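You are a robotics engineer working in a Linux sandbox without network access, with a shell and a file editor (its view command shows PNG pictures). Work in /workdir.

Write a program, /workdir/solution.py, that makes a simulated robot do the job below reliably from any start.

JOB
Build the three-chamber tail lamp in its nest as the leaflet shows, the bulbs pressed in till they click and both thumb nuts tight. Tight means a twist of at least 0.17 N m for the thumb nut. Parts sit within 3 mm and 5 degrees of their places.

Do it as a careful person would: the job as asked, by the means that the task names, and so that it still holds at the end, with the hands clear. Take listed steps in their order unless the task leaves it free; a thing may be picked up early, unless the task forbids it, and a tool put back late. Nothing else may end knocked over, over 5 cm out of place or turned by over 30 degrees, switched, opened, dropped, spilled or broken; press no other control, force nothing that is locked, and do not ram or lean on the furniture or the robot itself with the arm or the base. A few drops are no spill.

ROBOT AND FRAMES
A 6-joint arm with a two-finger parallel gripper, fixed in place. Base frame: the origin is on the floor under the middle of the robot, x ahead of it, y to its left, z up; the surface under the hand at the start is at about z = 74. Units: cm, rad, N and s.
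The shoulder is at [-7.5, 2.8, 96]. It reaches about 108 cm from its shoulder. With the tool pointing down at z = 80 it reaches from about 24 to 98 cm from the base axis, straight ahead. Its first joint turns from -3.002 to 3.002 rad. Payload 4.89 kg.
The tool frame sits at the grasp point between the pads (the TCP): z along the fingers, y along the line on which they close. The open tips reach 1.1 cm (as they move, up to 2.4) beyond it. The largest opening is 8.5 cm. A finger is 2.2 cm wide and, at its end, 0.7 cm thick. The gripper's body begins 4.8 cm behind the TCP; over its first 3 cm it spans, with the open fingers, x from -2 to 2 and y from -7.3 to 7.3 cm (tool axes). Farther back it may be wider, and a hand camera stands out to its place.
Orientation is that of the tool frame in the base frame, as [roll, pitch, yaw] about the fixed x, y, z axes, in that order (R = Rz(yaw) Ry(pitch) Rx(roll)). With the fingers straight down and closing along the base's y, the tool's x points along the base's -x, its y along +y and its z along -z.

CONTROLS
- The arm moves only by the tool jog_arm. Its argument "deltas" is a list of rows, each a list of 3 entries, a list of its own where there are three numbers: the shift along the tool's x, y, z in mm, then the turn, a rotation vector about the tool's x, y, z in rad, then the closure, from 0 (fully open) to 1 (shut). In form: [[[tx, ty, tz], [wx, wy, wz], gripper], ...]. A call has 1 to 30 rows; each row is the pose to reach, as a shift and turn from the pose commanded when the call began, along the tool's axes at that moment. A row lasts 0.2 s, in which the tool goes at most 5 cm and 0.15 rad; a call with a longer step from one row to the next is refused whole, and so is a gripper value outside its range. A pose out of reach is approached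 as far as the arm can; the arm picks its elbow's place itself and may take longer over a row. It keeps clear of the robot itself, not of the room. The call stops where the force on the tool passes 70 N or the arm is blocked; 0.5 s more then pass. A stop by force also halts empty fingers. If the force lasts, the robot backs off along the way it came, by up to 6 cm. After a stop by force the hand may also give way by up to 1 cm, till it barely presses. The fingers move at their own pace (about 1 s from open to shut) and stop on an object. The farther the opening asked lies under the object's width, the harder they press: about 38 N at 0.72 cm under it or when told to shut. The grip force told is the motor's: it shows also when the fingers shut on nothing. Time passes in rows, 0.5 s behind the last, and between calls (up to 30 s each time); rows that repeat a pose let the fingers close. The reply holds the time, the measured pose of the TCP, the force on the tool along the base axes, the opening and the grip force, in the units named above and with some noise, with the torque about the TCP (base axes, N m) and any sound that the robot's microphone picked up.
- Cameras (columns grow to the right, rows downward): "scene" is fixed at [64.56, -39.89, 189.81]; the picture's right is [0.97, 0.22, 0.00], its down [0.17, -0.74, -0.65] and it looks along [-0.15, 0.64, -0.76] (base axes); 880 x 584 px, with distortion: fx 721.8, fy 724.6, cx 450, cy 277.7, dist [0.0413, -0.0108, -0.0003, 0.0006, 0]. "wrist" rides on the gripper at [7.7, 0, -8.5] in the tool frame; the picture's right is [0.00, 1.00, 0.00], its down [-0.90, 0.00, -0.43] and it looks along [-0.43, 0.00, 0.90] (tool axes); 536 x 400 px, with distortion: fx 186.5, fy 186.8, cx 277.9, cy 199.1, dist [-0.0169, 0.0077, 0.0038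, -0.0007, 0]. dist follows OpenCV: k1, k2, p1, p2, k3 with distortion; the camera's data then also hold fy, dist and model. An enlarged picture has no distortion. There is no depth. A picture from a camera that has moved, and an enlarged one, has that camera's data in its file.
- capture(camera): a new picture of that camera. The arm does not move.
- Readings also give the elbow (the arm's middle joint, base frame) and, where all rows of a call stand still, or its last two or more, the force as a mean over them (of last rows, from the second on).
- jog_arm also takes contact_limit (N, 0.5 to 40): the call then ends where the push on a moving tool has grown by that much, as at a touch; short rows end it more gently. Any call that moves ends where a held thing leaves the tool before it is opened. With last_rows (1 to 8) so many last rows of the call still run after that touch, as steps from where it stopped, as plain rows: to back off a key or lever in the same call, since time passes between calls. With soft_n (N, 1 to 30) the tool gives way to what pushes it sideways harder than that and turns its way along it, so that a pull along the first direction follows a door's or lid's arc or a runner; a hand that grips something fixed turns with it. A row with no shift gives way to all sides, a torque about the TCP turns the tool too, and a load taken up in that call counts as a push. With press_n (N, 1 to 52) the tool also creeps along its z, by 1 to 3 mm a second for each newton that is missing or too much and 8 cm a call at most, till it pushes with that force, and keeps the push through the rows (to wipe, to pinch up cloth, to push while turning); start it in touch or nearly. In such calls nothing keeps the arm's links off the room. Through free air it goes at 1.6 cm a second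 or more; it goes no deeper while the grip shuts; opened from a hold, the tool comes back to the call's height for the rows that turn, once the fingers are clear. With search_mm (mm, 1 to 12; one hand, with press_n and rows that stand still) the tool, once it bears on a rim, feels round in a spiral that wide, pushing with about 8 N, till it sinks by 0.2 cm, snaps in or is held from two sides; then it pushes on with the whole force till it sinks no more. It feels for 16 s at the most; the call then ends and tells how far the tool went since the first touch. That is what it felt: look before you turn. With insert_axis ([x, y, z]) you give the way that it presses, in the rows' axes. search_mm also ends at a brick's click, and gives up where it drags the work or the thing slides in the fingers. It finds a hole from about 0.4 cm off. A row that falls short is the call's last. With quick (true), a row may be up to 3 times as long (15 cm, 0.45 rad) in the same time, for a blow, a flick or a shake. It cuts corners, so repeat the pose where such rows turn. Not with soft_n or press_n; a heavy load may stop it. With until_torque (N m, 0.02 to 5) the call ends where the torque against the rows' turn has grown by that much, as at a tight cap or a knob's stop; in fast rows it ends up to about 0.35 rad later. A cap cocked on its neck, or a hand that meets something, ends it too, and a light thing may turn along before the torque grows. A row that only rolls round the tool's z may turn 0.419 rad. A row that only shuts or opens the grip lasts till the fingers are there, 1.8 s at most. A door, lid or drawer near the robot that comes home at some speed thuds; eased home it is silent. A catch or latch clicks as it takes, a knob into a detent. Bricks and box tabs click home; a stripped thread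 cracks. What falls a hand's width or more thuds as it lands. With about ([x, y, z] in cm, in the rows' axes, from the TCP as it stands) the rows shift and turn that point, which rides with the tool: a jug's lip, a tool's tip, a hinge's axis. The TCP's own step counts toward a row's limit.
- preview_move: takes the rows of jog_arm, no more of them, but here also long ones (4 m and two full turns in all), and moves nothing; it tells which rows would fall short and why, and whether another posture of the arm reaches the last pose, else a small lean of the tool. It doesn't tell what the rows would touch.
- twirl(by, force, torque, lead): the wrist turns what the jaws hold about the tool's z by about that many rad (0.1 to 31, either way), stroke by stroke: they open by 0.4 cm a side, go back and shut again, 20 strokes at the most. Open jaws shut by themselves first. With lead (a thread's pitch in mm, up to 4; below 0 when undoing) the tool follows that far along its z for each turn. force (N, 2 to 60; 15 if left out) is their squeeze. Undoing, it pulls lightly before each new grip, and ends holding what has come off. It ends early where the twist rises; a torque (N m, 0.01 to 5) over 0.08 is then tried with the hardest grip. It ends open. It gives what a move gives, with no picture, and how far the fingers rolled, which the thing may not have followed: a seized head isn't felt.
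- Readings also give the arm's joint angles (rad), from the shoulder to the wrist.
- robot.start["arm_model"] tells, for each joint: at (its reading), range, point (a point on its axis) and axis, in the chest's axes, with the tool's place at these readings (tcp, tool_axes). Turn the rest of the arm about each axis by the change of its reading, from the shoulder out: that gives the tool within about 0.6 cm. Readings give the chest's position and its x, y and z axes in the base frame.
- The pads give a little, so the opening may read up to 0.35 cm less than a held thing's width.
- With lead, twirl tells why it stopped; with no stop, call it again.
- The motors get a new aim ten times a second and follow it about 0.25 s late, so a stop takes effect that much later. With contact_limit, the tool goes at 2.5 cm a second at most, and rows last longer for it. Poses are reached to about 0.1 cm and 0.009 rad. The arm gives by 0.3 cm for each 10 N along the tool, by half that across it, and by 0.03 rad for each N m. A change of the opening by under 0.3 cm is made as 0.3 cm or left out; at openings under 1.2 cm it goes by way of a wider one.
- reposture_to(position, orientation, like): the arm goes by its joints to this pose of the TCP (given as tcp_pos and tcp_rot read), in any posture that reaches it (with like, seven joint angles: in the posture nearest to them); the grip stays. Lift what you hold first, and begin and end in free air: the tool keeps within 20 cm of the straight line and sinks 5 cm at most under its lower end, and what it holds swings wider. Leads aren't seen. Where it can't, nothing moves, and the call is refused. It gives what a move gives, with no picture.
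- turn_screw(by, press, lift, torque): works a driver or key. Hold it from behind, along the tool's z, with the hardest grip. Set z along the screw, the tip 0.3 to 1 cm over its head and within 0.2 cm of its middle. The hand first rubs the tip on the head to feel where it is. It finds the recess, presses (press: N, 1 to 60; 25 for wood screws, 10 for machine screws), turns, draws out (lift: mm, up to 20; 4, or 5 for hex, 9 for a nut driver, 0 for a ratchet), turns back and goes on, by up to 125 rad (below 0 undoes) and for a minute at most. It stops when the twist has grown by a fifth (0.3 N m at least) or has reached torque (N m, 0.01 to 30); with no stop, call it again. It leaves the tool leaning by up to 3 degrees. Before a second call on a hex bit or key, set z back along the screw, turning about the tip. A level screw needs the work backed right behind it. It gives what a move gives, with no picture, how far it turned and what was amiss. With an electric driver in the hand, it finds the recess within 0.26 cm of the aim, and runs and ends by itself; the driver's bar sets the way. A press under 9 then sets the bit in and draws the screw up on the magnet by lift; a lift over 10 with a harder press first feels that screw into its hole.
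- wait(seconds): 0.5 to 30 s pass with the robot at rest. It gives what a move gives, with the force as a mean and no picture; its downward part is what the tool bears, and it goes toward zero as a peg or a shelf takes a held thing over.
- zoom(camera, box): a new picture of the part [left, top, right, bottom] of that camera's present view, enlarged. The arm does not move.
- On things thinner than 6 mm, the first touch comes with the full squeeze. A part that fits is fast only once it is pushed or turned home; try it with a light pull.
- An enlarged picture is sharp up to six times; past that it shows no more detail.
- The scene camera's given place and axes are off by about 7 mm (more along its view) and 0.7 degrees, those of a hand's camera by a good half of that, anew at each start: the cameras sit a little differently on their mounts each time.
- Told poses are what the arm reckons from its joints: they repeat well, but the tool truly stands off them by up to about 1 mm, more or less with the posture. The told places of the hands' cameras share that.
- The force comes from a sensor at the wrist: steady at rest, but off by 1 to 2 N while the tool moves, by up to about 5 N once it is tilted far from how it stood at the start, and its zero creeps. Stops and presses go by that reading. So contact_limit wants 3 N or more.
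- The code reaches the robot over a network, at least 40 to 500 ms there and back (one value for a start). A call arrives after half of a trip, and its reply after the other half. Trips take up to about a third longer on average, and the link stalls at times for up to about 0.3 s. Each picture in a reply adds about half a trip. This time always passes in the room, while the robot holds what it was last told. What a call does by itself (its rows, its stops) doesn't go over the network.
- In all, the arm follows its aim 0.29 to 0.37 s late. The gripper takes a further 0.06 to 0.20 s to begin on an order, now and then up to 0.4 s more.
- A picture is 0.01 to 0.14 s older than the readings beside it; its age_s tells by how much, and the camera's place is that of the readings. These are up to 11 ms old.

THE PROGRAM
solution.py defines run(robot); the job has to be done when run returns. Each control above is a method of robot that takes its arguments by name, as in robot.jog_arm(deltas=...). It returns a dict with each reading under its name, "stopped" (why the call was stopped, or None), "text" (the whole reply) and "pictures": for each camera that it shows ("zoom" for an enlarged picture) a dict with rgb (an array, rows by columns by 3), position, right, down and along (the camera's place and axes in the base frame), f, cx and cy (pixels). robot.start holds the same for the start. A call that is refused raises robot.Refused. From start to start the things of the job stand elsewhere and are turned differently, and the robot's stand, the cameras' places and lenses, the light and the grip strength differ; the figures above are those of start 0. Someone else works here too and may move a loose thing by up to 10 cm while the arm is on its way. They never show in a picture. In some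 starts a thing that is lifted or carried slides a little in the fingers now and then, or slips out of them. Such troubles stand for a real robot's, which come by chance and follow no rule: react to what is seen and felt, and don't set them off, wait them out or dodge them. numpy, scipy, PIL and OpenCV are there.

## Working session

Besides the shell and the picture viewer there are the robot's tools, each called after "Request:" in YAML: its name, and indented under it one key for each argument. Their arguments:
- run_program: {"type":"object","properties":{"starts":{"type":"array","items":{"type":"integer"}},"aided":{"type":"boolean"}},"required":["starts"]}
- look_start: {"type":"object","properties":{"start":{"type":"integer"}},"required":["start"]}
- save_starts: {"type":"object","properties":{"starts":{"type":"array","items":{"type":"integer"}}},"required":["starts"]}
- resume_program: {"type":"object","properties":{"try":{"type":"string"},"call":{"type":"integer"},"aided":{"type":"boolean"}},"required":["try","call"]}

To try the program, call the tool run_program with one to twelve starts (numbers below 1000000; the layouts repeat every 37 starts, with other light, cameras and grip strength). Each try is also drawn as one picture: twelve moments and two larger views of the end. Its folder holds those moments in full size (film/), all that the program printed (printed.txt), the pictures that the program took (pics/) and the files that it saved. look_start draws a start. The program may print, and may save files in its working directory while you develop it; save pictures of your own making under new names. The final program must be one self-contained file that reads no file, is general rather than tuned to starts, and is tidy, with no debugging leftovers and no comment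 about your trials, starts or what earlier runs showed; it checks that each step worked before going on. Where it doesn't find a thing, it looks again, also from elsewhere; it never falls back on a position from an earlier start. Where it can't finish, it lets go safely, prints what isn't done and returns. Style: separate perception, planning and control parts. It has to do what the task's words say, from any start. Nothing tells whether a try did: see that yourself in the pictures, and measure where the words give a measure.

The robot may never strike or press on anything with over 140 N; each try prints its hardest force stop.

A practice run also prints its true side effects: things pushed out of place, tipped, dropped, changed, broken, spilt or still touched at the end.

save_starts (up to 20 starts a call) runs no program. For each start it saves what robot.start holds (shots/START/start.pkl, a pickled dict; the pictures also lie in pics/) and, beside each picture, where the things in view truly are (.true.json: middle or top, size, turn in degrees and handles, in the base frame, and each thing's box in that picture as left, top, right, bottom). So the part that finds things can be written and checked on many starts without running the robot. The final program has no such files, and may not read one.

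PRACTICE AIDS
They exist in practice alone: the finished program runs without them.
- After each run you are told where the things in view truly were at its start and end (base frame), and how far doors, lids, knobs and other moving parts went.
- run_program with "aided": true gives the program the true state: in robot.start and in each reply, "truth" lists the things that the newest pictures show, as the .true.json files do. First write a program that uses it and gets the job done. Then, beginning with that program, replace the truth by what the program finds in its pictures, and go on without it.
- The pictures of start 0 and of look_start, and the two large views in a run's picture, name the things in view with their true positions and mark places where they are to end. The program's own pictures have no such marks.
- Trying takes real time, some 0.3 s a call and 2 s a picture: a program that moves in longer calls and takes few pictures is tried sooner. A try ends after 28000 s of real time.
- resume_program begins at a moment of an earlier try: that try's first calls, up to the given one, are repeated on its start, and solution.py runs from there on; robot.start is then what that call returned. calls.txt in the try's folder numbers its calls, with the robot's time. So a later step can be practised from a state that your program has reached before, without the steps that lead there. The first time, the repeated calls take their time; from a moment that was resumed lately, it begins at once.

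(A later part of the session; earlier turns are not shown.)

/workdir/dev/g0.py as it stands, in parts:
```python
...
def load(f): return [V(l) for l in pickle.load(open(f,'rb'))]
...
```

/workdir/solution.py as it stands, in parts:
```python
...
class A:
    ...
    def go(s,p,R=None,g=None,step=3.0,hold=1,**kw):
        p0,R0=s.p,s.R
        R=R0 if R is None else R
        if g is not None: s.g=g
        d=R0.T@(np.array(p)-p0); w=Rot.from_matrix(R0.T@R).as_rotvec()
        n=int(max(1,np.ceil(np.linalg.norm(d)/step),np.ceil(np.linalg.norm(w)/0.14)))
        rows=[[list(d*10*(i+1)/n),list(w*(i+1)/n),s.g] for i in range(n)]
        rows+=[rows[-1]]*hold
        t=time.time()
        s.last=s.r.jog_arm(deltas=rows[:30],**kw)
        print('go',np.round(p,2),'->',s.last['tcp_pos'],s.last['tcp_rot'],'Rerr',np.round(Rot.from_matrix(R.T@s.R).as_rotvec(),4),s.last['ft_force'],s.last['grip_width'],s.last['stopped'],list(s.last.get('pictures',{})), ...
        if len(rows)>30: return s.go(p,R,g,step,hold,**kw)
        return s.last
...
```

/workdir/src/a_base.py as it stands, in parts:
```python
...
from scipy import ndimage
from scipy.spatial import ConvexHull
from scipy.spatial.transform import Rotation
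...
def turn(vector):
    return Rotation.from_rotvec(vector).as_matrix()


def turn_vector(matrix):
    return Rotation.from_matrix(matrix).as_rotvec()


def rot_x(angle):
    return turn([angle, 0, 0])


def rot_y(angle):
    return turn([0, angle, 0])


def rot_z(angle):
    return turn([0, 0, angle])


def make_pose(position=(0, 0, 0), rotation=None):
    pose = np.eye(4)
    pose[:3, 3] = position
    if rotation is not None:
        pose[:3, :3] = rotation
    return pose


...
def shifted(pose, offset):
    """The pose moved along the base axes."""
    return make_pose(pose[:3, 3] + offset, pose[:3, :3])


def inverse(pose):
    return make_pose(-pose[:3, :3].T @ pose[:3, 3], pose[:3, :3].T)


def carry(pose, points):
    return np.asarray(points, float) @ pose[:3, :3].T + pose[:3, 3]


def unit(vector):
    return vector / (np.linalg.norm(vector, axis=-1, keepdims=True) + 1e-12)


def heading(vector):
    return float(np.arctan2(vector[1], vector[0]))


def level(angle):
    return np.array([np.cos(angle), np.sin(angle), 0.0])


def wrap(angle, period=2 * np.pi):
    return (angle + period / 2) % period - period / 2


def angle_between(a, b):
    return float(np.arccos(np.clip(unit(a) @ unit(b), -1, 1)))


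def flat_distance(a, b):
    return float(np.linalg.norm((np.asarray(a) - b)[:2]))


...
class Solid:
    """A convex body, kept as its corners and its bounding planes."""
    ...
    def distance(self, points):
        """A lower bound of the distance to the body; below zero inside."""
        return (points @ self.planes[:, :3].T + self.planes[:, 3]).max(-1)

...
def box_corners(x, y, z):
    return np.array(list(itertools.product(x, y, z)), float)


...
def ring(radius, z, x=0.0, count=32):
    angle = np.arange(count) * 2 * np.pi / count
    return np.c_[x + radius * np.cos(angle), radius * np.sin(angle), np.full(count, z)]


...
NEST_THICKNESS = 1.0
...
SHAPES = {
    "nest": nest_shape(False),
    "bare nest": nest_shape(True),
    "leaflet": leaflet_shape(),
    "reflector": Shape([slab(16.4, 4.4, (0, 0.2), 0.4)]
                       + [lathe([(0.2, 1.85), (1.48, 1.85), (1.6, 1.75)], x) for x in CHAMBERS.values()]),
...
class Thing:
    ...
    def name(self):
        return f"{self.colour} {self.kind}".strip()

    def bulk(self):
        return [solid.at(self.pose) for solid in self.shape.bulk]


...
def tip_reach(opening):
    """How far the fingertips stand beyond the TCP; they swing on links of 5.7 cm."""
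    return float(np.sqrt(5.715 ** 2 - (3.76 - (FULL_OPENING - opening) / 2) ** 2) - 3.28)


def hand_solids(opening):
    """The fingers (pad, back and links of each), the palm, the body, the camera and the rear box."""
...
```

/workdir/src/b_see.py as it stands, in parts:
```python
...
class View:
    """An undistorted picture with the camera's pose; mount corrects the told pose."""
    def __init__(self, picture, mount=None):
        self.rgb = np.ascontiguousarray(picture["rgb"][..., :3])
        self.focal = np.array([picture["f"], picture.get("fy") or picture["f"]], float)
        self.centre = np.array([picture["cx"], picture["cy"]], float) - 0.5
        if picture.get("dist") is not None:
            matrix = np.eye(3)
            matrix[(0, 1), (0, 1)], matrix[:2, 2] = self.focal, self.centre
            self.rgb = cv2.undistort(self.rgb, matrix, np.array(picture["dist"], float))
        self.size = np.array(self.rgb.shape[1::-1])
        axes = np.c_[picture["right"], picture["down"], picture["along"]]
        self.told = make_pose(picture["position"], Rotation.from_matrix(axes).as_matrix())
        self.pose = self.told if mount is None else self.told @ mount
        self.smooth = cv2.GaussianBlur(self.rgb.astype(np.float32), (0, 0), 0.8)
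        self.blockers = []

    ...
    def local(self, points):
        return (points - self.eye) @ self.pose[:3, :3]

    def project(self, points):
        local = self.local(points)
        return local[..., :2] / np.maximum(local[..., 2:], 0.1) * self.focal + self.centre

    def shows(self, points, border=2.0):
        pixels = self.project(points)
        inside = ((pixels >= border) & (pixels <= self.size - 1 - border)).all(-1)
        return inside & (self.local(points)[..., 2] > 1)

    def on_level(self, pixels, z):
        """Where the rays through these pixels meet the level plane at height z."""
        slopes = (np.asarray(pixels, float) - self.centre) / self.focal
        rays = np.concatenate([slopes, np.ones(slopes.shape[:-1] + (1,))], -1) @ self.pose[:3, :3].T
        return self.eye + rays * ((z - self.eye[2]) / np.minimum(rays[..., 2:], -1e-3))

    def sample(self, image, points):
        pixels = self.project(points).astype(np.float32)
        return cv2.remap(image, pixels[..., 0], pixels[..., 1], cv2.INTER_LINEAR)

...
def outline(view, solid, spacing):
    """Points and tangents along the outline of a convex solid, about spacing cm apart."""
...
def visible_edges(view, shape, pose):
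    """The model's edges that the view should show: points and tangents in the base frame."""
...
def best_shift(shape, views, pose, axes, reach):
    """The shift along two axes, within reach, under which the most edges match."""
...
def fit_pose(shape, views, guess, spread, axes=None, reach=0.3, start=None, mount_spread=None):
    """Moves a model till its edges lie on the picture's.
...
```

```bash
cd /workdir; cat > src/d_plan.py <<'E'
# ======================================================================================
# Planning: kinematics, clearance and routes
# ======================================================================================

class Kinematics:
    """The arm's six turning joints, from the model that the robot gives at its start."""
    ELBOW_BEND = 0.3
    LIMIT_MARGIN = 0.06

    def __init__(self, start):
        model = start["arm_model"]
        self.moving = [i for i, axis in enumerate(model["axis"]) if np.linalg.norm(axis) > 0.5]
        self.home = np.array(model["at"])[self.moving]
        self.points = np.array(model["point"])[self.moving] + start["chest position"]
        self.axes = unit(np.array(model["axis"])[self.moving])
        self.limits = np.array(model["range"])[self.moving] + [self.LIMIT_MARGIN, -self.LIMIT_MARGIN]
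        self.limits[2, 0] = self.ELBOW_BEND
        self.tool = make_pose(start["tcp_pos"], Rotation.from_euler("xyz", start["tcp_rot"]).as_matrix())

    def forward(self, joints):
        """For rows of joint angles: the tool's poses, and each joint's point and axis."""
        motion = np.tile(np.eye(4), (len(joints), 1, 1))
        points, axes = [], []
        for point, axis, angles in zip(self.points, self.axes, (joints - self.home).T):
            points.append(motion[:, :3, :3] @ point + motion[:, :3, 3])
            axes.append(motion[:, :3, :3] @ axis)
            step = np.tile(np.eye(4), (len(joints), 1, 1))
            step[:, :3, :3] = turn(angles[:, None] * axis)
            step[:, :3, 3] = point - step[:, :3, :3] @ point
            motion = motion @ step
        return motion @ self.tool, np.stack(points, 1), np.stack(axes, 1)

    def solve(self, poses, seeds=None):
        """Joint angles for the poses in the arm's posture of the start, and which are within range."""
        poses = np.array(poses)
        if seeds is None:
            seeds = np.tile(self.home, (len(poses), 1))
            offsets = poses[:, :3, 3] - self.points[0]
            seeds[:, 0] += wrap(np.arctan2(offsets[:, 1], offsets[:, 0]) - heading(self.tool[:3, 3] - self.points[0]))
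            left = turn_vector(self.forward(seeds)[0][:, :3, :3].transpose(0, 2, 1) @ poses[:, :3, :3])
            seeds[:, 5] += left[:, 2]
        joints = np.array(seeds)
        for _ in range(30):
            reached, points, axes = self.forward(joints)
            error = np.c_[poses[:, :3, 3] - reached[:, :3, 3],
                          30 * turn_vector(poses[:, :3, :3] @ reached[:, :3, :3].transpose(0, 2, 1))]
            if np.abs(error).max() < 0.01:
                break
            rates = np.concatenate([np.cross(axes, reached[:, None, :3, 3] - points), 30 * axes], 2)
            step = np.linalg.solve(rates @ rates.transpose(0, 2, 1) + 0.5 * np.eye(6), rates @ error[..., None])[..., 0]
            joints += step / np.maximum(1, np.abs(step).max(1, keepdims=True) / 0.4)
            joints[:, 2] = np.maximum(joints[:, 2], 0.1)
        joints[:, 5] = wrap(joints[:, 5])
        within = ((joints > self.limits[:, 0]) & (joints < self.limits[:, 1])).all(1)
        return joints, within & (np.abs(error).max(1) < 0.05) & (np.abs(np.sin(joints[:, 4])) > 0.35)

    def reaches(self, poses):
        return self.solve(poses)[1]

    def outward(self, point):
        """The level direction from the arm's first axis to the point."""
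        return level(heading(point - self.points[0]))


def surface_points(solid, spacing):
    points = []
    for a, b, c in solid.corners[ConvexHull(solid.corners).simplices]:
        count = int(np.ceil(max(np.linalg.norm(b - a), np.linalg.norm(c - a), np.linalg.norm(c - b)) / spacing))
        shares = np.array([(i, j) for i in range(count + 1) for j in range(count + 1 - i)]) / count
        points.append(a + shares @ np.array([b - a, c - a]))
    points = np.vstack([solid.corners] + points)
    return points[np.unique(np.round(points / spacing * 1.5), axis=0, return_index=True)[1]]


class Clearance:
    """Tells how much room the hand, and what it holds, has among the obstacles."""
    SPACINGS = (0.4, 0.6, 1.0) * 2 + (1.3,) * 4
    MARGINS = (0.0, 0.03, 0.25) * 2 + (0.5,) * 4
    WRIST_RADIUS = 7.0
    hands = {}

    def __init__(self, obstacles, floor=TABLE_Z):
        self.obstacles, self.floor = obstacles, floor

    @classmethod
    def hand(cls, opening):
        """Points on the hand, each with the margin that it needs."""
        key = round(opening, 1)
        if key not in cls.hands:
            clouds = [surface_points(solid, spacing) for solid, spacing in zip(hand_solids(key), cls.SPACINGS)]
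            margins = np.repeat(cls.MARGINS, [len(cloud) for cloud in clouds])
            cls.hands[key] = np.vstack([np.c_[np.vstack(clouds), margins], (0, 0, -24, cls.WRIST_RADIUS)])
        return cls.hands[key]

    def of_points(self, points, margins, enough=3.0):
        room = min(enough, (points[:, 2] - margins).min() - self.floor)
        for solid in self.obstacles:
            near = np.linalg.norm(points - solid.middle, axis=1) - margins < solid.radius + room
            if near.any():
                room = min(room, (solid.distance(points[near]) - margins[near]).min())
        return room

    def of_hand(self, poses, opening, load=None):
        """The least room over the poses; load is a cloud of points in the tool's frame."""
        cloud = self.hand(opening)
        if load is not None:
            cloud = np.vstack([cloud, np.c_[load, np.zeros(len(load))]])
        return min(self.of_points(carry(pose, cloud[:, :3]), cloud[:, 3]) for pose in poses)


def straight(start, end, count):
    """count poses on the straight way from start (left out) to end."""
    rotation = turn_vector(start[:3, :3].T @ end[:3, :3])
    return [make_pose(start[:3, 3] + (end[:3, 3] - start[:3, 3]) * share, start[:3, :3] @ turn(rotation * share))
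            for share in np.arange(1, count + 1) / count]


class Router:
    """Finds ways through free air, as poses one control row apart."""
    STEP, TURN_STEP = 3.5, 0.135
    LOOSE_THING_HEIGHT = 4.6

    def __init__(self, kinematics):
        self.kinematics = kinematics

    def leg(self, start, end):
        """A straight move that starts and ends gently; the tool turns as its joints allow. None if out of reach."""
        ends, within = self.kinematics.solve([start, end])
        if not within[1]:
            return None
        shift = end[:3, 3] - start[:3, 3]
        shares = np.linspace(0, 1, 41)
        for_turn = self.kinematics.forward(ends[0] + shares[:, None] * (ends[1] - ends[0]))[0][:, :3, :3]
        rate = np.linalg.norm(turn_vector(for_turn[:-1].transpose(0, 2, 1) @ for_turn[1:]), axis=1).max() * 40
        count = int(np.ceil(max(np.linalg.norm(shift) / self.STEP, rate / self.TURN_STEP, 0.5))) + 1
        speeds = np.r_[0.5, np.ones(count - 2), 0.5]
        shares = np.cumsum(speeds) / speeds.sum()
        seeds = ends[0] + shares[:, None] * (ends[1] - ends[0])
        poses = self.kinematics.forward(seeds)[0]
        poses[:, :3, 3] = start[:3, 3] + shares[:, None] * shift
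        poses[-1] = end
        joints, within = self.kinematics.solve(poses, seeds)
        within |= shares < 0.3
        return list(poses) if within.all() and np.abs(joints - seeds)[:, 5].max() < 1 else None

    def route(self, start, goal, clearance, opening, load=None):
        """The lowest clear way: up, across and down, if need be by a point nearer to the arm's foot."""
        ends = clearance.of_hand([start], opening, load), clearance.of_hand([goal], opening, load)
        far = flat_distance(start[:3, 3], goal[:3, 3]) > 8
        cruise = Clearance(clearance.obstacles, clearance.floor + (self.LOOSE_THING_HEIGHT if far else 0))
        low = min(start[2, 3], goal[2, 3])
        for inward, rise in itertools.product((0, 12, 25), (0, 1.5, 3, 5, 8, 12, 18, 28)):
            first, last = (shifted(pose, UP * max(0, low + rise - pose[2, 3])) for pose in (start, goal))
            stations = [first, last]
            if inward:
                halfway = self.kinematics.forward(self.kinematics.solve(stations)[0].mean(0)[None])[0][0]
                middle = (first[:3, 3] + last[:3, 3]) / 2
                stations.insert(1, make_pose(middle - inward * self.kinematics.outward(middle), halfway[:3, :3]))
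            legs = [(start, first, clearance, ends[0] - 0.1), (last, goal, clearance, ends[1] - 0.1)]
            legs[1:1] = [(a, b, cruise, 0.8) for a, b in zip(stations, stations[1:])]
            way = []
            for a, b, checker, needed in legs:
                if np.allclose(a, b):
                    continue
                poses = self.leg(a, b)
                if poses is None or checker.of_hand(poses, opening, load) < min(needed, 0.8):
                    break
                way += poses + [b]
            else:
                return way or [goal]
        return None


def hand_down(facing, lean=0.0, roll=0.0):
    """The tool's axes with its camera looking towards facing; lean swings the fingers that way too."""
    return rot_z(facing) @ rot_y(-lean) @ rot_x(roll) @ np.diag([-1.0, 1.0, -1.0])


def viewpoint(point, distance, facing, slant, row_angle=0.3):
    """The tool's pose that sets the camera at this distance from the point, slant off the vertical.

    The point then shows row_angle over the picture's middle, clear of the fingers.
    """
    axes = hand_down(facing, slant + row_angle - angle_between(CAMERA_IN_TOOL[:3, 2], UP))
    eye = point + distance * (np.cos(slant) * UP - np.sin(slant) * level(facing))
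    return make_pose(eye - axes @ CAMERA_IN_TOOL[:3, 3], axes)


E
cat > src/e_ctl.py <<'E'
# ======================================================================================
# Control
# ======================================================================================

class Setback(Exception):
    """A step did not work out; it may be tried again."""


class Arm:
    """Moves the tool to poses in the base frame and keeps the newest readings."""
    MAX_ROWS = 30

    def __init__(self, robot):
        self.robot = robot
        self.reading = robot.start
        self.asked_opening = FULL_OPENING

    @property
    def pose(self):
        return make_pose(self.reading["tcp_pos"], Rotation.from_euler("xyz", self.reading["tcp_rot"]).as_matrix())

    @property
    def opening(self):
        return float(np.clip(self.reading["grip_width"], 0, FULL_OPENING))

    @property
    def force(self):
        return np.array(self.reading["ft_force"], float)

    @property
    def clicked(self):
        return "click" in self.reading["text"].lower()

    def jog(self, poses, **options):
        """One call through the poses; tells why it stopped, or None."""
        here = inverse(self.pose)
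        closure = float(np.clip(1 - self.asked_opening / FULL_OPENING, 0, 1))
        steps = [here @ pose for pose in poses]
        rows = [[(10 * step[:3, 3]).tolist(), turn_vector(step[:3, :3]).tolist(), closure] for step in steps]
        self.reading = self.robot.jog_arm(deltas=rows, **options)
        return self.reading["stopped"]

    def follow(self, poses):
        """Goes along a way through free air."""
        for first in range(0, len(poses), self.MAX_ROWS):
            stop = self.jog(poses[first:first + self.MAX_ROWS])
            if stop:
                raise Setback(f"the move was stopped: {stop}")

    def line(self, goal, step=1.5):
        turning = np.linalg.norm(turn_vector(self.pose[:3, :3].T @ goal[:3, :3]))
        count = max(np.linalg.norm(goal[:3, 3] - self.pose[:3, 3]) / step, turning / 0.1, 1)
        return straight(self.pose, goal, int(np.ceil(count)))

    def move(self, goal, step=1.5):
        self.follow(self.line(goal, step) + [goal])

    def shift(self, offset, step=1.5):
        self.move(shifted(self.pose, offset), step)

    def settle(self, goal):
        """Moves to the goal and takes out what error the readings still show."""
        for _ in range(4):
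            self.move(goal)
            error = inverse(goal) @ self.pose
            if np.linalg.norm(error[:3, 3]) < 0.03 and np.linalg.norm(turn_vector(error[:3, :3])) < 0.003:
                break

    def feel(self, goal, limit, step=0.3):
        """Goes straight to the goal unless something pushes back by limit N; tells whether it was stopped."""
        step = max(step, np.linalg.norm(goal[:3, 3] - self.pose[:3, 3]) / (self.MAX_ROWS - 2))
        return bool(self.jog(self.line(goal, step) + [goal], contact_limit=limit))

    def press(self, force, direction, rows=8, **options):
        """Pushes along a direction of the base frame with this force."""
        axis = (self.pose[:3, :3].T @ direction).tolist()
        return self.jog([self.pose] * rows, press_n=force, insert_axis=axis, **options)

    def grip(self, opening):
        self.asked_opening = float(np.clip(opening, 0, FULL_OPENING))
        self.jog([self.pose] * 3)

    def rest(self, seconds=0.5):
        self.reading = self.robot.wait(seconds=seconds)

    def twirl(self, **options):
        self.reading = self.robot.twirl(**options)
        self.asked_opening = self.opening


class Cameras:
    """Takes pictures. The hand camera's views carry the calibrated mount and the hand's own outline."""

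    def __init__(self, robot, arm):
        self.robot, self.arm = robot, arm
        self.mount = np.eye(4)
        self.wide = View(robot.start["pictures"]["wrist"])

    def wrist(self, box=None):
        if box is None:
            picture = self.robot.capture(camera="wrist")["pictures"]["wrist"]
        else:
            picture = self.robot.zoom(camera="wrist", box=[int(round(edge)) for edge in box])["pictures"]["zoom"]
        view = View(picture, self.mount)
        view.blockers = [solid.at(self.arm.pose) for solid in hand_solids(self.arm.opening)[:7]]
        return view

    def close_up(self, points, most=6.0):
        """An enlarged picture from the hand's camera that holds these points."""
        self.wide.pose = self.arm.pose @ CAMERA_IN_TOOL @ self.mount
        size = self.wide.size
        pixels = np.clip(self.wide.project(points), 0, size)
        half = size / 2 * np.clip(((np.ptp(pixels, axis=0) + 10) / size).max(), 1 / most, 1)
        middle = np.clip((pixels.min(0) + pixels.max(0)) / 2, half, size - half)
        return self.wrist(np.r_[middle - half, middle + half])

    def panorama(self):
        """Two enlarged pictures of the band over the fingers."""
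        width, height = self.wide.size * 0.57
        return [self.wrist((left, 0, left + width, height)) for left in (0, self.wide.size[0] - width)]

    def scene(self):
        return View(self.robot.capture(camera="scene")["pictures"]["scene"])


E
cat > src/c_find.py <<'E'
# ======================================================================================
# Perception: finding things on the bench
# ======================================================================================

class Tints:
    """Soft colour classes of an image, judged against the green mat in it."""

    def __init__(self, image, valid=True):
        red, green, blue = np.moveaxis(np.asarray(image, np.float32), -1, 0)
        greenness = (green - red) / (green + red + 12)
        likely = (greenness > 0.09) & (blue < 1.2 * green) & (blue > 0.65 * green) & valid
        known = likely.sum() > 50
        self.mat_greenness = float(np.median(greenness[likely])) if known else 0.25
        self.light = (red + green + blue) / (np.median((red + green + blue)[likely]) if known else 200)
        self.blue = ramp(blue / (green + 4), 1.2, 1.45) * ramp(blue / (red + 4), 1.3, 1.7)
        self.mat = ramp(greenness / self.mat_greenness, 0.3, 0.6) * (1 - self.blue)
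        warm = ramp((red - blue) / (red + blue + 12), 0.17, 0.32)
        hue = (green - blue) / np.maximum(red - blue, 1)
        self.red = warm * (1 - ramp(hue, 0.12, 0.26))
        self.yellow = warm * ramp(hue, 0.58, 0.7)
        self.orange = warm - self.red - self.yellow
        self.grey = np.clip(1 - self.mat - self.blue - warm, 0, 1)
        self.dark = self.grey * (1 - ramp(self.light, 0.9, 1.4))
        self.white = self.grey * ramp(self.light, 1.2, 1.7)


def ramp(value, low, high):
    return np.clip((value - low) / (high - low), 0, 1)


class Overhead:
    """Views from one place, warped onto a level square round a point."""

    def __init__(self, views, middle, half, cell, hidden=()):
        self.middle, self.cell = np.array(middle, float), cell
        steps = np.arange(-int(half / cell), int(half / cell) + 1) * cell
        self.points = np.dstack([*np.meshgrid(steps, steps), np.zeros((len(steps),) * 2)]) + middle
        self.image = np.zeros(self.points.shape, np.float32)
        self.valid = np.zeros(self.points.shape[:2], bool)
        self.view = views[0]
        for view in views:
            covered = cv2.dilate(view.cover([*view.blockers, *hidden]).astype(np.uint8), np.ones((5, 5)))
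            fresh = view.shows(self.points) & (view.sample(covered * 255, self.points) == 0) & ~self.valid
            self.image[fresh] = view.sample(view.smooth, self.points)[fresh]
            self.valid |= fresh
        self.tints = Tints(self.image, self.valid)

    def cells(self, points):
        """The cells in which these points show."""
        landed = self.view.on_level(self.view.project(points), self.middle[2])
        return (landed - self.points[0, 0])[..., :2] / self.cell

    def cover(self, solids, margin=0.0):
        mask = np.zeros(self.valid.shape, np.uint8)
        for solid in solids:
            cv2.fillConvexPoly(mask, cv2.convexHull(self.cells(solid.corners).round().astype(np.int32)), 1)
        return cv2.distanceTransform(1 - mask, cv2.DIST_L2, 3) <= margin / self.cell

    def best_match(self, stencil, half, period, weights=1.0):
        """Slides and turns a stencil over the map. stencil(x, y) gives (class map, mask) pairs, each
        scored by the share of its mask that has the class. Returns the best pose and its mean share."""
        steps = np.arange(-int(half / self.cell), int(half / self.cell) + 1) * self.cell
        x, y = np.meshgrid(steps, steps)
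        best = (-1.0, None)
        for angle in np.arange(0, period, 0.07):
            layers = stencil(x * np.cos(angle) + y * np.sin(angle), y * np.cos(angle) - x * np.sin(angle))
            score = sum(cv2.filter2D((layer * weights).astype(np.float32), -1, np.float32(mask / mask.sum()),
                                     borderType=cv2.BORDER_CONSTANT) for layer, mask in layers) / len(layers)
            cell = np.unravel_index(score.argmax(), score.shape)
            if score[cell] > best[0]:
                best = (float(score[cell]), make_pose(self.points[cell], rot_z(angle)))
        return best[1], best[0]


def find_nest(views, around, half):
    """The nest's rough pose, from its orange, red and white sockets in a row on black; None if unseen."""
    top = TABLE_Z + NEST_THICKNESS + SOCKET_TOP - 0.3
    chart = Overhead(views, (around[0], around[1], top), half, 0.25)
    tints = chart.tints

    def spots(layer):
        smooth = cv2.GaussianBlur(layer * chart.valid, (0, 0), 2)
        return chart.points[(smooth > 0.35) & (smooth == ndimage.maximum_filter(smooth, 9))]

    def share(layer, pose, offsets):
        cells = chart.cells(carry(pose, offsets))
        return ndimage.map_coordinates(layer * chart.valid, cells.T[::-1], order=1).mean()

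    best = (0.62, None)
    for red, orange in itertools.product(spots(tints.red), spots(tints.orange)):
        if abs(flat_distance(red, orange) - 6) < 0.9:
            pose = make_pose(red, rot_z(heading(red - orange)))
            housing = [(x, y, -0.3) for x in (-9.5, -4, -2, 2, 4, 9.5) for y in (-1.5, 0, 1.5)]
            score = min(share(tints.grey, pose, housing), share(tints.white, pose, ring(0.55, 0, 6, 8)) + 0.4,
                        share(1 - tints.white, pose, housing) + 0.25,
                        share(tints.mat, pose, [(x, y, -3) for x in range(-16, 17, 2) for y in (-7.5, 7.5)]) + 0.3)
            best = max(best, (score, pose), key=lambda each: each[0])
    return None if best[1] is None else shifted(best[1], UP * (TABLE_Z + NEST_THICKNESS - top))


def find_leaflet(view, nest):
    """The leaflet's pose on the bench beyond the nest, from its white margin against the mat; None if unseen."""
    tints = Tints(view.smooth)
    seen = np.float32(~view.cover(view.blockers))
    slope = unit(np.array([0, 14.7, 26.7]))
    rim = [(x, 0.0, 0.0, 1.0) for x in range(-20, 21, 2)] + [(x, up, -np.sign(x), 0.0) for x in (-21, 21)
                                                             for up in np.arange(1, 11)]
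    rim = np.array(rim)
    best, spans = np.array([0.0, 22.0, 0.0]), np.array([20.0, 14.0, 0.5])
    for band in (1.2, 0.7, 0.4):
        steps = [np.linspace(-span, span, 21) for span in spans]
        trials = best + np.array(list(itertools.product(*steps)))
        score = 0
        for side, layer in ((band, tints.grey), (-band, tints.mat)):
            probes = (rim[:, :1] + side * rim[:, 2:3]) * (1, 0, 0) + (rim[:, 1:2] + side * rim[:, 3:]) * slope
            points = probes @ turn(trials[:, 2:] * UP).transpose(0, 2, 1)
            points += np.c_[trials[:, :2], np.full(len(trials), -NEST_THICKNESS)][:, None]
            points = carry(nest, points)
            votes = view.sample(np.float32((2 * layer - 1) * seen), points) * view.shows(points)
            score = score + votes.mean(1) / 2
        best, spans = trials[score.argmax()], spans / 4
    return nest @ make_pose((best[0], best[1], -NEST_THICKNESS), rot_z(best[2])) if score.max() > 0.4 else None


E
cat > src/z_dev.py <<'E'


import pickle as _pk, time as _time, sys as _sys, traceback as _tb
_LOG = open("log.txt", "w") if __name__ != "sol" else _sys.stdout
np.set_printoptions(precision=3, suppress=True, linewidth=200)


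def dbg(*a):
    print(*a, file=_LOG, flush=True)


class Recorder:
    def __init__(self, robot):
        self._r, self.start, self.Refused, self.n, self.truth, self.t = robot, robot.start, robot.Refused, 0, {}, 0

    def __getattr__(self, name):
        def call(**kw):
            r = getattr(self._r, name)(**kw)
            self.n += 1
            if "truth" in r:
                self.last_truth = r["truth"]
            if "tcp_pos" in r:
                skip = ("time", "tcp_", "ft_", "grip", "joint", "elbow", "chest")
                extra = [l for l in r["text"].split("\n") if not l.startswith(skip)]
                o = {k: v for k, v in kw.items() if k not in ("deltas", "insert_axis")}
                dbg(f"  #{self.n} t{r['time']} {name[:5]}{len(kw.get('deltas', ''))}", o or "", r["tcp_pos"], "F", r["ft_force"], "T", r["ft_torque"], "w", r["grip_width"], r["gripper_force"], *extra)
            return r
        return call


_shots = [0]


def show(tag, views, items):
    """items: (shape, pose)"""
    ims = []
    for v in views:
        im = np.ascontiguousarray(v.rgb[..., ::-1])
        for k, (shape, pose) in enumerate(items):
            for u in v.project(visible_edges(v, shape, pose)[0]):
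                cv2.circle(im, (int(u[0] * 8), int(u[1] * 8)), 6, ((255, 0, 255), (0, 255, 255), (255, 255, 0))[k % 3], -1, cv2.LINE_AA, 3)
        ims.append(cv2.copyMakeBorder(im, 0, 600 - im.shape[0], 0, 0, 0)[:max(w.rgb.shape[0] for w in views)])
    _shots[0] += 1
    f = f"ov{_shots[0]:03d}_{tag.replace(' ', '_')}.jpg"
    cv2.imwrite(f, np.hstack(ims), [1, 88])
    dbg("  >", f)
    return f


def dump(name, obj):
    def slim(o):
        if isinstance(o, View):
            return ("view", {k: v for k, v in o.__dict__.items() if k not in ("smooth", "blockers")}, [(s.corners, s.planes) for s in o.blockers])
        if isinstance(o, Thing):
            return ("thing", dict(o.__dict__))
        if isinstance(o, (list, tuple)):
            return type(o)(slim(x) for x in o)
        if isinstance(o, dict):
            return {k: slim(x) for k, x in o.items()}
        return o
    _pk.dump(slim(obj), open(name + ".pkl", "wb"))


def undump(path):
    def fat(o):
        if isinstance(o, tuple) and len(o) and isinstance(o[0], str) and o[0] == "view":
            v = View.__new__(View)
            v.__dict__.update(o[1])
            v.smooth = cv2.GaussianBlur(v.rgb.astype(np.float32), (0, 0), 0.8)
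            v.blockers = [Solid(*s) for s in o[2]]
            return v
        if isinstance(o, tuple) and len(o) and isinstance(o[0], str) and o[0] == "thing":
            return Thing(**o[1])
        if isinstance(o, (list, tuple)):
            return type(o)(fat(x) for x in o)
        if isinstance(o, dict):
            return {k: fat(x) for k, x in o.items()}
        return o
    return fat(_pk.load(open(path, "rb")))


def brief(pose):
    return f"{pose[:3, 3].round(3)} z{pose[:3, 2].round(3)} h{np.degrees(heading(pose[:3, 0])):.2f}"


_run = run


def run(robot):
    try:
        _run(Recorder(robot))
    except Exception:
        dbg(_tb.format_exc())
        raise
E
cat > build.py <<'E'
import sys, re, glob
# build.py [final] [extra files...]
args = sys.argv[1:]
final = 'final' in args
extra = [a for a in args if a.endswith('.py')]
files = sorted(glob.glob('/workdir/src/[a-y]_*.py'))
text = ''.join(open(f).read() for f in files)
if final:
    text = ''.join(l for l in text.splitlines(True) if '#DEV' not in l)
else:
    text += ''.join('\n' + open(f).read() for f in extra) + open('/workdir/src/z_dev.py').read()
open('/workdir/solution.py', 'w').write(text.rstrip('\n') + '\n')
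if not final:
    open('/workdir/dev/sol.py', 'w').write(text)
compile(text, 'solution.py', 'exec')
print(len(text.splitlines()), 'lines')
E
echo 'def run(robot): pass' > dev/none.py; python3 build.py dev/none.py; cd dev; cat > t1.py <<'E'
from sol import *
import pickle, json, time
for s in range(20):
    st=pickle.load(open(f'../shots/{s}/start.pkl','rb'))
    t=time.time()
    v=View(st['pictures']['scene'])
    n=find_nest([v],(50,0),85)
    h=[x for x in json.load(open(f'../shots/{s}/pics/000_scene.true.json'))['things'] if 'hous' in x['name']]
    l=None if n is None else find_leaflet(v,n)
    print(s,None if n is None else brief(n),[(x['centre'],x['yaw']) for x in h],None if l is None else brief(inverse(n)@l),round(time.time()-t,1))
K=Kinematics(st); print(K.solve([make_pose((90,10,78),hand_down(0)),make_pose((96,10,78),hand_down(0.1)),make_pose((98,10,78),hand_down(0.1)),make_pose((40,40,78),hand_down(2.5,0.8))]))
print([tip_reach(w) for w in (0,2,4.5,5.6,8.5)],Clearance.hand(3).shape)
E
python3 t1.py
```

```text
1038 lines
0 [44.5  50.25 75.  ] z[ 0. -0.  1.] h-45.00 [] [-1.875 21.825 -1.   ] z[0. 0. 1.] h6.98 0.6
1 [63. 48. 75.] z[ 0. -0.  1.] h-45.00 [([62.9, 48.8, 77.5], -45.0)] [ 7.25  18.237 -1.   ] z[0. 0. 1.] h8.06 0.5
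2 [44.75 50.5  75.  ] z[ 0. -0.  1.] h-46.64 [] [ 7.5 17.8 -1. ] z[0. 0. 1.] h-6.62 0.5
3 [ 45.25 -52.    75.  ] z[ 0. -0.  1.] h-136.64 [([45.3, -52.3, 77.5], -135.0)] [ 1.625 21.3   -1.   ] z[0. 0. 1.] h12.35 0.5
4 [51.75 58.25 75.  ] z[ 0. -0.  1.] h-45.00 [([52.3, 59.4, 77.5], -45.0)] [11.5 17.8 -1. ] z[0. 0. 1.] h-0.36 0.5
5 [47.75 52.5  75.  ] z[ 0. -0.  1.] h-46.74 [([45.3, 52.3, 77.5], -45.0)] [ 0.    21.475 -1.   ] z[0. 0. 1.] h-15.22 0.5
6 [47.25 48.75 75.  ] z[ 0. -0.  1.] h-46.74 [([48.8, 48.8, 77.5], -45.0)] [-2.625 21.212 -1.   ] z[0. 0. 1.] h5.73 0.5
7 [46.  45.5 75. ] z[ 0. -0.  1.] h-43.36 [([45.2, 45.3, 77.5], -45.0)] [-1.25 20.6  -1.  ] z[0. 0. 1.] h-3.58 0.5
8 [41.25 50.   75.  ] z[ 0. -0.  1.] h-45.00 [] [ 1.625 22.788 -1.   ] z[0. 0. 1.] h-10.21 0.5
9 [44.   46.25 75.  ] z[ 0. -0.  1.] h-45.00 [([45.3, 45.3, 77.5], -45.0)] [-11.875  19.988  -1.   ] z[0. 0. 1.] h-0.18 0.5
10 [43.75 53.5  75.  ] z[ 0. -0.  1.] h-45.00 [([45.3, 52.3, 77.5], -45.0)] [ 6.    18.587 -1.   ] z[0. 0. 1.] h7.34 0.5
11 [ 46.   -38.75  75.  ] z[ 0. -0.  1.] h-136.74 [([45.3, -38.2, 77.5], -135.0)] [ 9.125 20.513 -1.   ] z[0. 0. 1.] h5.91 0.5
12 [50.25 56.5  75.  ] z[ 0. -0.  1.] h-45.00 [] [ 8.375 21.562 -1.   ] z[0. 0. 1.] h7.52 0.5
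13 [56.   48.25 75.  ] z[ 0. -0.  1.] h-45.00 [([55.9, 48.8, 77.5], -45.0)] [ 0.    19.288 -1.   ] z[0. 0. 1.] h-4.83 0.5
14 [49.25 49.5  75.  ] z[ 0. -0.  1.] h-46.64 [] [ 4.125 22.263 -1.   ] z[0. 0. 1.] h16.11 0.5
15 [49.5 62.5 75. ] z[ 0. -0.  1.] h-46.64 [([48.8, 62.9, 77.5], -45.0)] [-4.   18.15 -1.  ] z[0. 0. 1.] h-1.25 0.5
16 [58.25 -3.   75.  ] z[ 0. -0.  1.] h-90.00 [([59.0, -5.0, 77.5], -90.0)] [ 6.5   22.525 -1.   ] z[0. 0. 1.] h0.90 0.5
17 [57. 47. 75.] z[ 0. -0.  1.] h-48.37 [] [-10.75   15.962  -1.   ] z[0. 0. 1.] h-0.90 0.5
18 [47.25 42.75 75.  ] z[ 0. -0.  1.] h-45.00 [([48.8, 41.7, 77.5], -45.0)] [ 5.75  17.363 -1.   ] z[0. 0. 1.] h2.15 0.5
19 [56.25 41.25 75.  ] z[ 0. -0.  1.] h-45.00 [([55.9, 41.7, 77.5], -45.0)] [ 2.625 19.55  -1.   ] z[0. 0. 1.] h-5.01 0.4
(array([[-0.04 ,  1.061,  0.888,  1.95 ,  1.571, -0.04 ],
       [-0.038,  1.285,  0.433,  1.718,  1.571, -0.137],
       [-0.037,  1.475,  0.1  ,  1.515,  1.571, -0.137],
       [ 0.313,  0.573,  1.94 ,  1.977,  0.945, -2.364]]), array([ True,  True, False,  True]))
[2.4139551280283205, 2.412198608622156, 2.1572442468588817, 1.947343971846506, 1.0239081077550902] (1929, 4)
```

```bash
cd /workdir; sed -i 's/^from scipy.spatial import ConvexHull/from scipy.optimize import least_squares\nfrom scipy.spatial import ConvexHull/' src/a_base.py; cat >> src/b_see.py <<'E'
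def calibrate_mount(views, rough):
    """The hand camera's true seat and the nest's pose, from views of the bare nest taken all round."""
    shape = SHAPES["bare nest"]
    anchors = box_corners((-8, 8), (-4, 4), (2,))
    sightings = []
    for view in views:
        start = best_shift(shape, [view], rough, np.eye(3)[:2], 1.5)
        pose, support = fit_pose(shape, [view], start, (1, 1, 0.6, 0.015, 0.015, 0.05), reach=0.5)
        dbg("   calib view", brief(pose), round(support, 2))  #DEV
        if support > 0.5:
            sightings.append((view.told, view.local(carry(pose, anchors))))

    def unpack(x):
        return make_pose(x[:3], turn(x[3:6])), make_pose(rough[:3, 3] + x[6:9], rot_z(x[9]) @ rough[:3, :3])

    def misfit(x):
        mount, nest = unpack(x)
        gaps = [(carry(told @ mount, seen) - carry(nest, anchors)).ravel() for told, seen in sightings]
        return np.concatenate(gaps + [0.1 * x[:3], 10 * x[3:6], 0.01 * x[6:]])

    mount, nest = unpack(least_squares(misfit, np.zeros(10), loss="soft_l1", f_scale=0.1).x)
    for view in views:
        view.pose = view.told @ mount
    nest, support = fit_pose(shape, views, nest, (1, 1, 1, 1e-4, 1e-4, 0.05), reach=0.25,
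                             mount_spread=(0.4, 0.4, 0.4, 0.008, 0.008, 0.008))
    return inverse(views[0].told) @ views[0].pose, nest, support


E
cat > src/f_job.py <<'E'
# ======================================================================================
# The job: getting to know the bench
# ======================================================================================

class Workplace:
    """The robot together with what it knows of the bench."""

    def __init__(self, robot):
        self.arm = Arm(robot)
        self.cameras = Cameras(robot, self.arm)
        self.kinematics = Kinematics(robot.start)
        self.router = Router(self.kinematics)
        self.first_view = View(robot.start["pictures"]["scene"])
        self.nest = None
        self.leaflet = None
        self.things = []
        self.clutter = []
        self.load = None

    @property
    def table_z(self):
        return self.nest.pose[2, 3] - NEST_THICKNESS

    def on_nest(self, x=0.0, y=0.0, z=0.0):
        return self.nest.pose @ make_pose((x, y, z))

    def obstacles(self, *ignored):
        things = [thing for thing in (self.nest, self.leaflet, *self.things) if thing and thing not in ignored]
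        return [solid for thing in things for solid in thing.bulk()] + self.clutter

    def clearance(self, *ignored):
        return Clearance(self.obstacles(*ignored), self.table_z)

    def route(self, goal):
        opening = max(self.arm.opening, self.arm.asked_opening)
        return self.router.route(self.arm.pose, goal, self.clearance(), opening, self.load)

    def travel(self, *goals):
        """Goes to the first of the goals that has a clear way."""
        clearance = self.clearance()
        for goal, reachable in zip(goals, self.kinematics.reaches(goals)):
            if reachable and (len(goals) == 1 or clearance.of_hand([goal], self.arm.opening, self.load) > 1):
                way = self.route(goal)
                if way:
                    self.arm.follow(way)
                    return goal
        raise Setback("there is no clear way")

    def viewpoints(self, point, distance, facing=None, slant=0.0):
        """Poses from which to look at the point, the wanted one first."""
        outward = heading(self.kinematics.outward(point))
        facing = outward if facing is None else facing
        options = [(facing + swivel, slant + more, distance * farther)
                   for more, farther in ((0, 1), (0.2, 1), (0.4, 1.1), (0.6, 1.3), (0.8, 1.6))
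                   for swivel in (0, wrap(outward - facing), 0.5, -0.5, 1.0, -1.0)]
        return [viewpoint(point, reach, direction, lean) for direction, lean, reach in options]

    def get_bearings(self):
        """Finds the nest and the leaflet, and calibrates the hand's camera on the nest."""
        ahead = (50, 0)
        rough = find_nest([self.first_view], ahead, 85)
        self.nest = Thing("bare nest", rough)
        self.leaflet = Thing("leaflet", find_leaflet(self.first_view, rough))
        facing = heading(rough[:3, 1])
        self.travel(*self.viewpoints(carry(rough, (0, -2, 2)), 27, facing))
        view = self.cameras.wrist()
        rough = find_nest([view], rough[:3, 3], 25)
        dbg("rough", brief(rough), "leaflet", brief(self.leaflet.pose))  #DEV
        self.nest.pose = rough
        self.leaflet.pose = find_leaflet(view, rough)
        dbg("leaflet", brief(self.leaflet.pose))  #DEV
        show("leaflet", [view], [(self.leaflet.shape, self.leaflet.pose)])  #DEV
        middle = carry(rough, (0, 0, 2))
        views = [self.cameras.close_up(carry(rough, box_corners((-16, 16), (-5, 5), (0,))))]
        for swivel, distance, slant in ((-1.45, 19, 0.1), (-0.5, 15, 0.75), (0, 15, 0.1), (0.5, 15, 0.75),
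                                        (1.45, 19, 0.1)):
            self.travel(*self.viewpoints(middle, distance, facing + swivel, slant))
            views.append(self.cameras.close_up(carry(rough, box_corners((-9, 9), (-5, 5), (1,)))))
        dump("calib", (views, rough))  #DEV
        self.cameras.mount, self.nest.pose, support = calibrate_mount(views, rough)
        dbg("mount", self.cameras.mount[:3, 3], turn_vector(self.cameras.mount[:3, :3]), brief(self.nest.pose), support)  #DEV
        show("calib", views[:3], [(self.nest.shape, self.nest.pose)])  #DEV


E
cat > dev/r_survey.py <<'E'
def run(robot):
    w = Workplace(robot)
    w.get_bearings()
    out = []
    for x, y in ((-36, -6), (-36, 12), (0, 0), (36, 12), (36, -6)):
        p = carry(w.nest.pose, (x, y, 0))
        w.travel(*w.viewpoints(p, 32, heading(w.nest.pose[:3, 1])))
        out.append((p, w.cameras.panorama(), robot.last_truth))
    close = []
    T = {(t['name'], tuple(t['centre'])): t for o in out for t in o[2]}
    for t in T.values():
        if 'wedge' in t['name']:
            p = np.array(t['centre'])
            w.travel(*w.viewpoints(p, 14, None, 0.3))
            close.append((t, w.cameras.close_up(p + box_corners((-3, 3), (-3, 3), (0,)))))
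    dump("survey", dict(out=out, nest=w.nest, leaflet=w.leaflet, close=close))
E
python3 build.py dev/r_survey.py
```

```text
1166 lines
```

Request:
run_program:
  starts: [5,13]
  aided: true

```text
start 5: the program ran to its end; ended at 51 s after 34 calls; force stops 0; side effects: none; picture: runs/005_start5/film.png
truly, at the start (base frame, cm): triple reflector middle [30.1, 49.9, 74.8], turned 105.0 degrees; lamp gasket middle [20.7, 67.0, 75.6], turned 72.0 degrees; lamp bezel middle [56.6, 27.5, 75.8], turned 73.0 degrees; orange lens middle [65.3, 46.8, 75.8], turned -72.0 degrees; red lens middle [79.7, 29.4, 75.8], turned 40.0 degrees; white lens middle [46.8, 38.4, 75.8], turned 73.0 degrees; orange wedge bulb middle [5.0, 79.3, 75.3], turned 115.0 degrees; clear wedge bulb middle [30.4, 89.0, 75.0], turned -178.0 degrees; clear wedge bulb middle [44.2, 66.2, 75.0], turned -170.0 degrees; thumb nut middle [72.8, 15.4, 74.8], turned -53.0 degrees; thumb nut middle [68.6, 11.8, 74.8], turned -16.0 degrees; lamp housing middle [45.3, 52.3, 77.5], turned -45.0 degrees; blue parts rest middle [56.6, 27.5, 74.7], turned -17.0 degrees
truly, at the end (base frame, cm): triple reflector middle [30.1, 49.9, 74.8], turned 105.0 degrees; lamp gasket middle [20.7, 67.0, 75.6], turned 72.0 degrees; lamp bezel middle [56.6, 27.5, 75.8], turned 73.0 degrees; orange lens middle [65.3, 46.8, 75.8], turned -72.0 degrees; red lens middle [79.7, 29.4, 75.8], turned 40.0 degrees; white lens middle [46.8, 38.4, 75.8], turned 73.0 degrees; orange wedge bulb middle [5.0, 79.3, 75.3], turned 115.0 degrees; clear wedge bulb middle [30.4, 89.0, 75.0], turned -178.0 degrees; clear wedge bulb middle [44.2, 66.2, 75.0], turned -170.0 degrees; lamp housing middle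 [45.3, 52.3, 77.5], turned -45.0 degrees; leaflet middle [68.3, 72.3, 87.3], turned -61.0 degrees; yellow parts rest middle [20.7, 67.0, 74.7], turned -18.0 degrees; bulb rack middle [12.6, 79.5, 75.0], turned -61.0 degrees; blue parts rest middle [56.6, 27.5, 74.7], turned -17.0 degrees

start 13: the program crashed; ended at 3 s after 2 calls; force stops 0; side effects: none; picture: runs/005_start13/film.png
truly, at the start (base frame, cm): triple reflector middle [36.6, 47.2, 74.8], turned -25.0 degrees; lamp gasket middle [38.4, 76.9, 75.6], turned 51.0 degrees; lamp bezel middle [67.8, 23.7, 75.8], turned 53.0 degrees; orange lens middle [71.2, 45.0, 75.8], turned 14.0 degrees; red lens middle [92.3, 45.5, 75.8], turned -2.0 degrees; white lens middle [77.2, 12.1, 75.8], turned 77.0 degrees; orange wedge bulb middle [26.5, 56.5, 75.0], turned -88.0 degrees; clear wedge bulb middle [30.1, 89.1, 75.0], turned 163.0 degrees; clear wedge bulb middle [24.3, 87.9, 75.0], turned 98.0 degrees; thumb nut middle [100.6, 34.0, 74.8], turned -94.0 degrees; thumb nut middle [84.6, 21.6, 74.8], turned 10.0 degrees; lamp housing middle [55.9, 48.8, 77.5], turned -45.0 degrees; blue parts rest middle [67.8, 23.7, 74.7], turned -37.0 degrees
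truly, at the end (base frame, cm): triple reflector middle [36.6, 47.2, 74.8], turned -25.0 degrees; lamp gasket middle [38.4, 76.9, 75.6], turned 51.0 degrees; lamp bezel middle [67.8, 23.7, 75.8], turned 53.0 degrees; orange lens middle [71.2, 45.0, 75.8], turned 14.0 degrees; red lens middle [92.3, 45.5, 75.8], turned -2.0 degrees; white lens middle [77.2, 12.1, 75.8], turned 77.0 degrees; orange wedge bulb middle [26.5, 56.5, 75.0], turned -88.0 degrees; clear wedge bulb middle [30.1, 89.1, 75.0], turned 163.0 degrees; clear wedge bulb middle [24.3, 87.9, 75.0], turned 98.0 degrees; thumb nut middle [100.6, 34.0, 74.8], turned -94.0 degrees; thumb nut middle [84.6, 21.6, 74.8], turned 10.0 degrees; lamp housing middle [55.9, 48.8, 77.5], turned -45.0 degrees; leaflet middle [76.9, 68.9, 87.3], turned -49.0 degrees; blue parts rest middle [67.8, 23.7, 74.7], turned -37.0 degrees; yellow parts rest middle [38.4, 76.9, 74.7], turned -39.0 degrees
Traceback (most recent call last):
  File "solution.py", line 1163, in run
    _run(Recorder(robot))
    ~~~~^^^^^^^^^^^^^^^^^
  File "solution.py", line 1059, in run
    w.get_bearings()
    ~~~~~~~~~~~~~~^^
  File "solution.py", line 1042, in get_bearings
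    dbg("leaflet", brief(self.leaflet.pose))  #DEV
                   ~~~~~^^^^^^^^^^^^^^^^^^^
  File "solution.py", line 1155, in brief
    return f"{pose[:3, 3].round(3)} z{pose[:3, 2].round(3)} h{np.degrees(heading(pose[:3, 0])):.2f}"
              ~~~~^^^^^^^
TypeError: 'NoneType' object is not subscriptable
```

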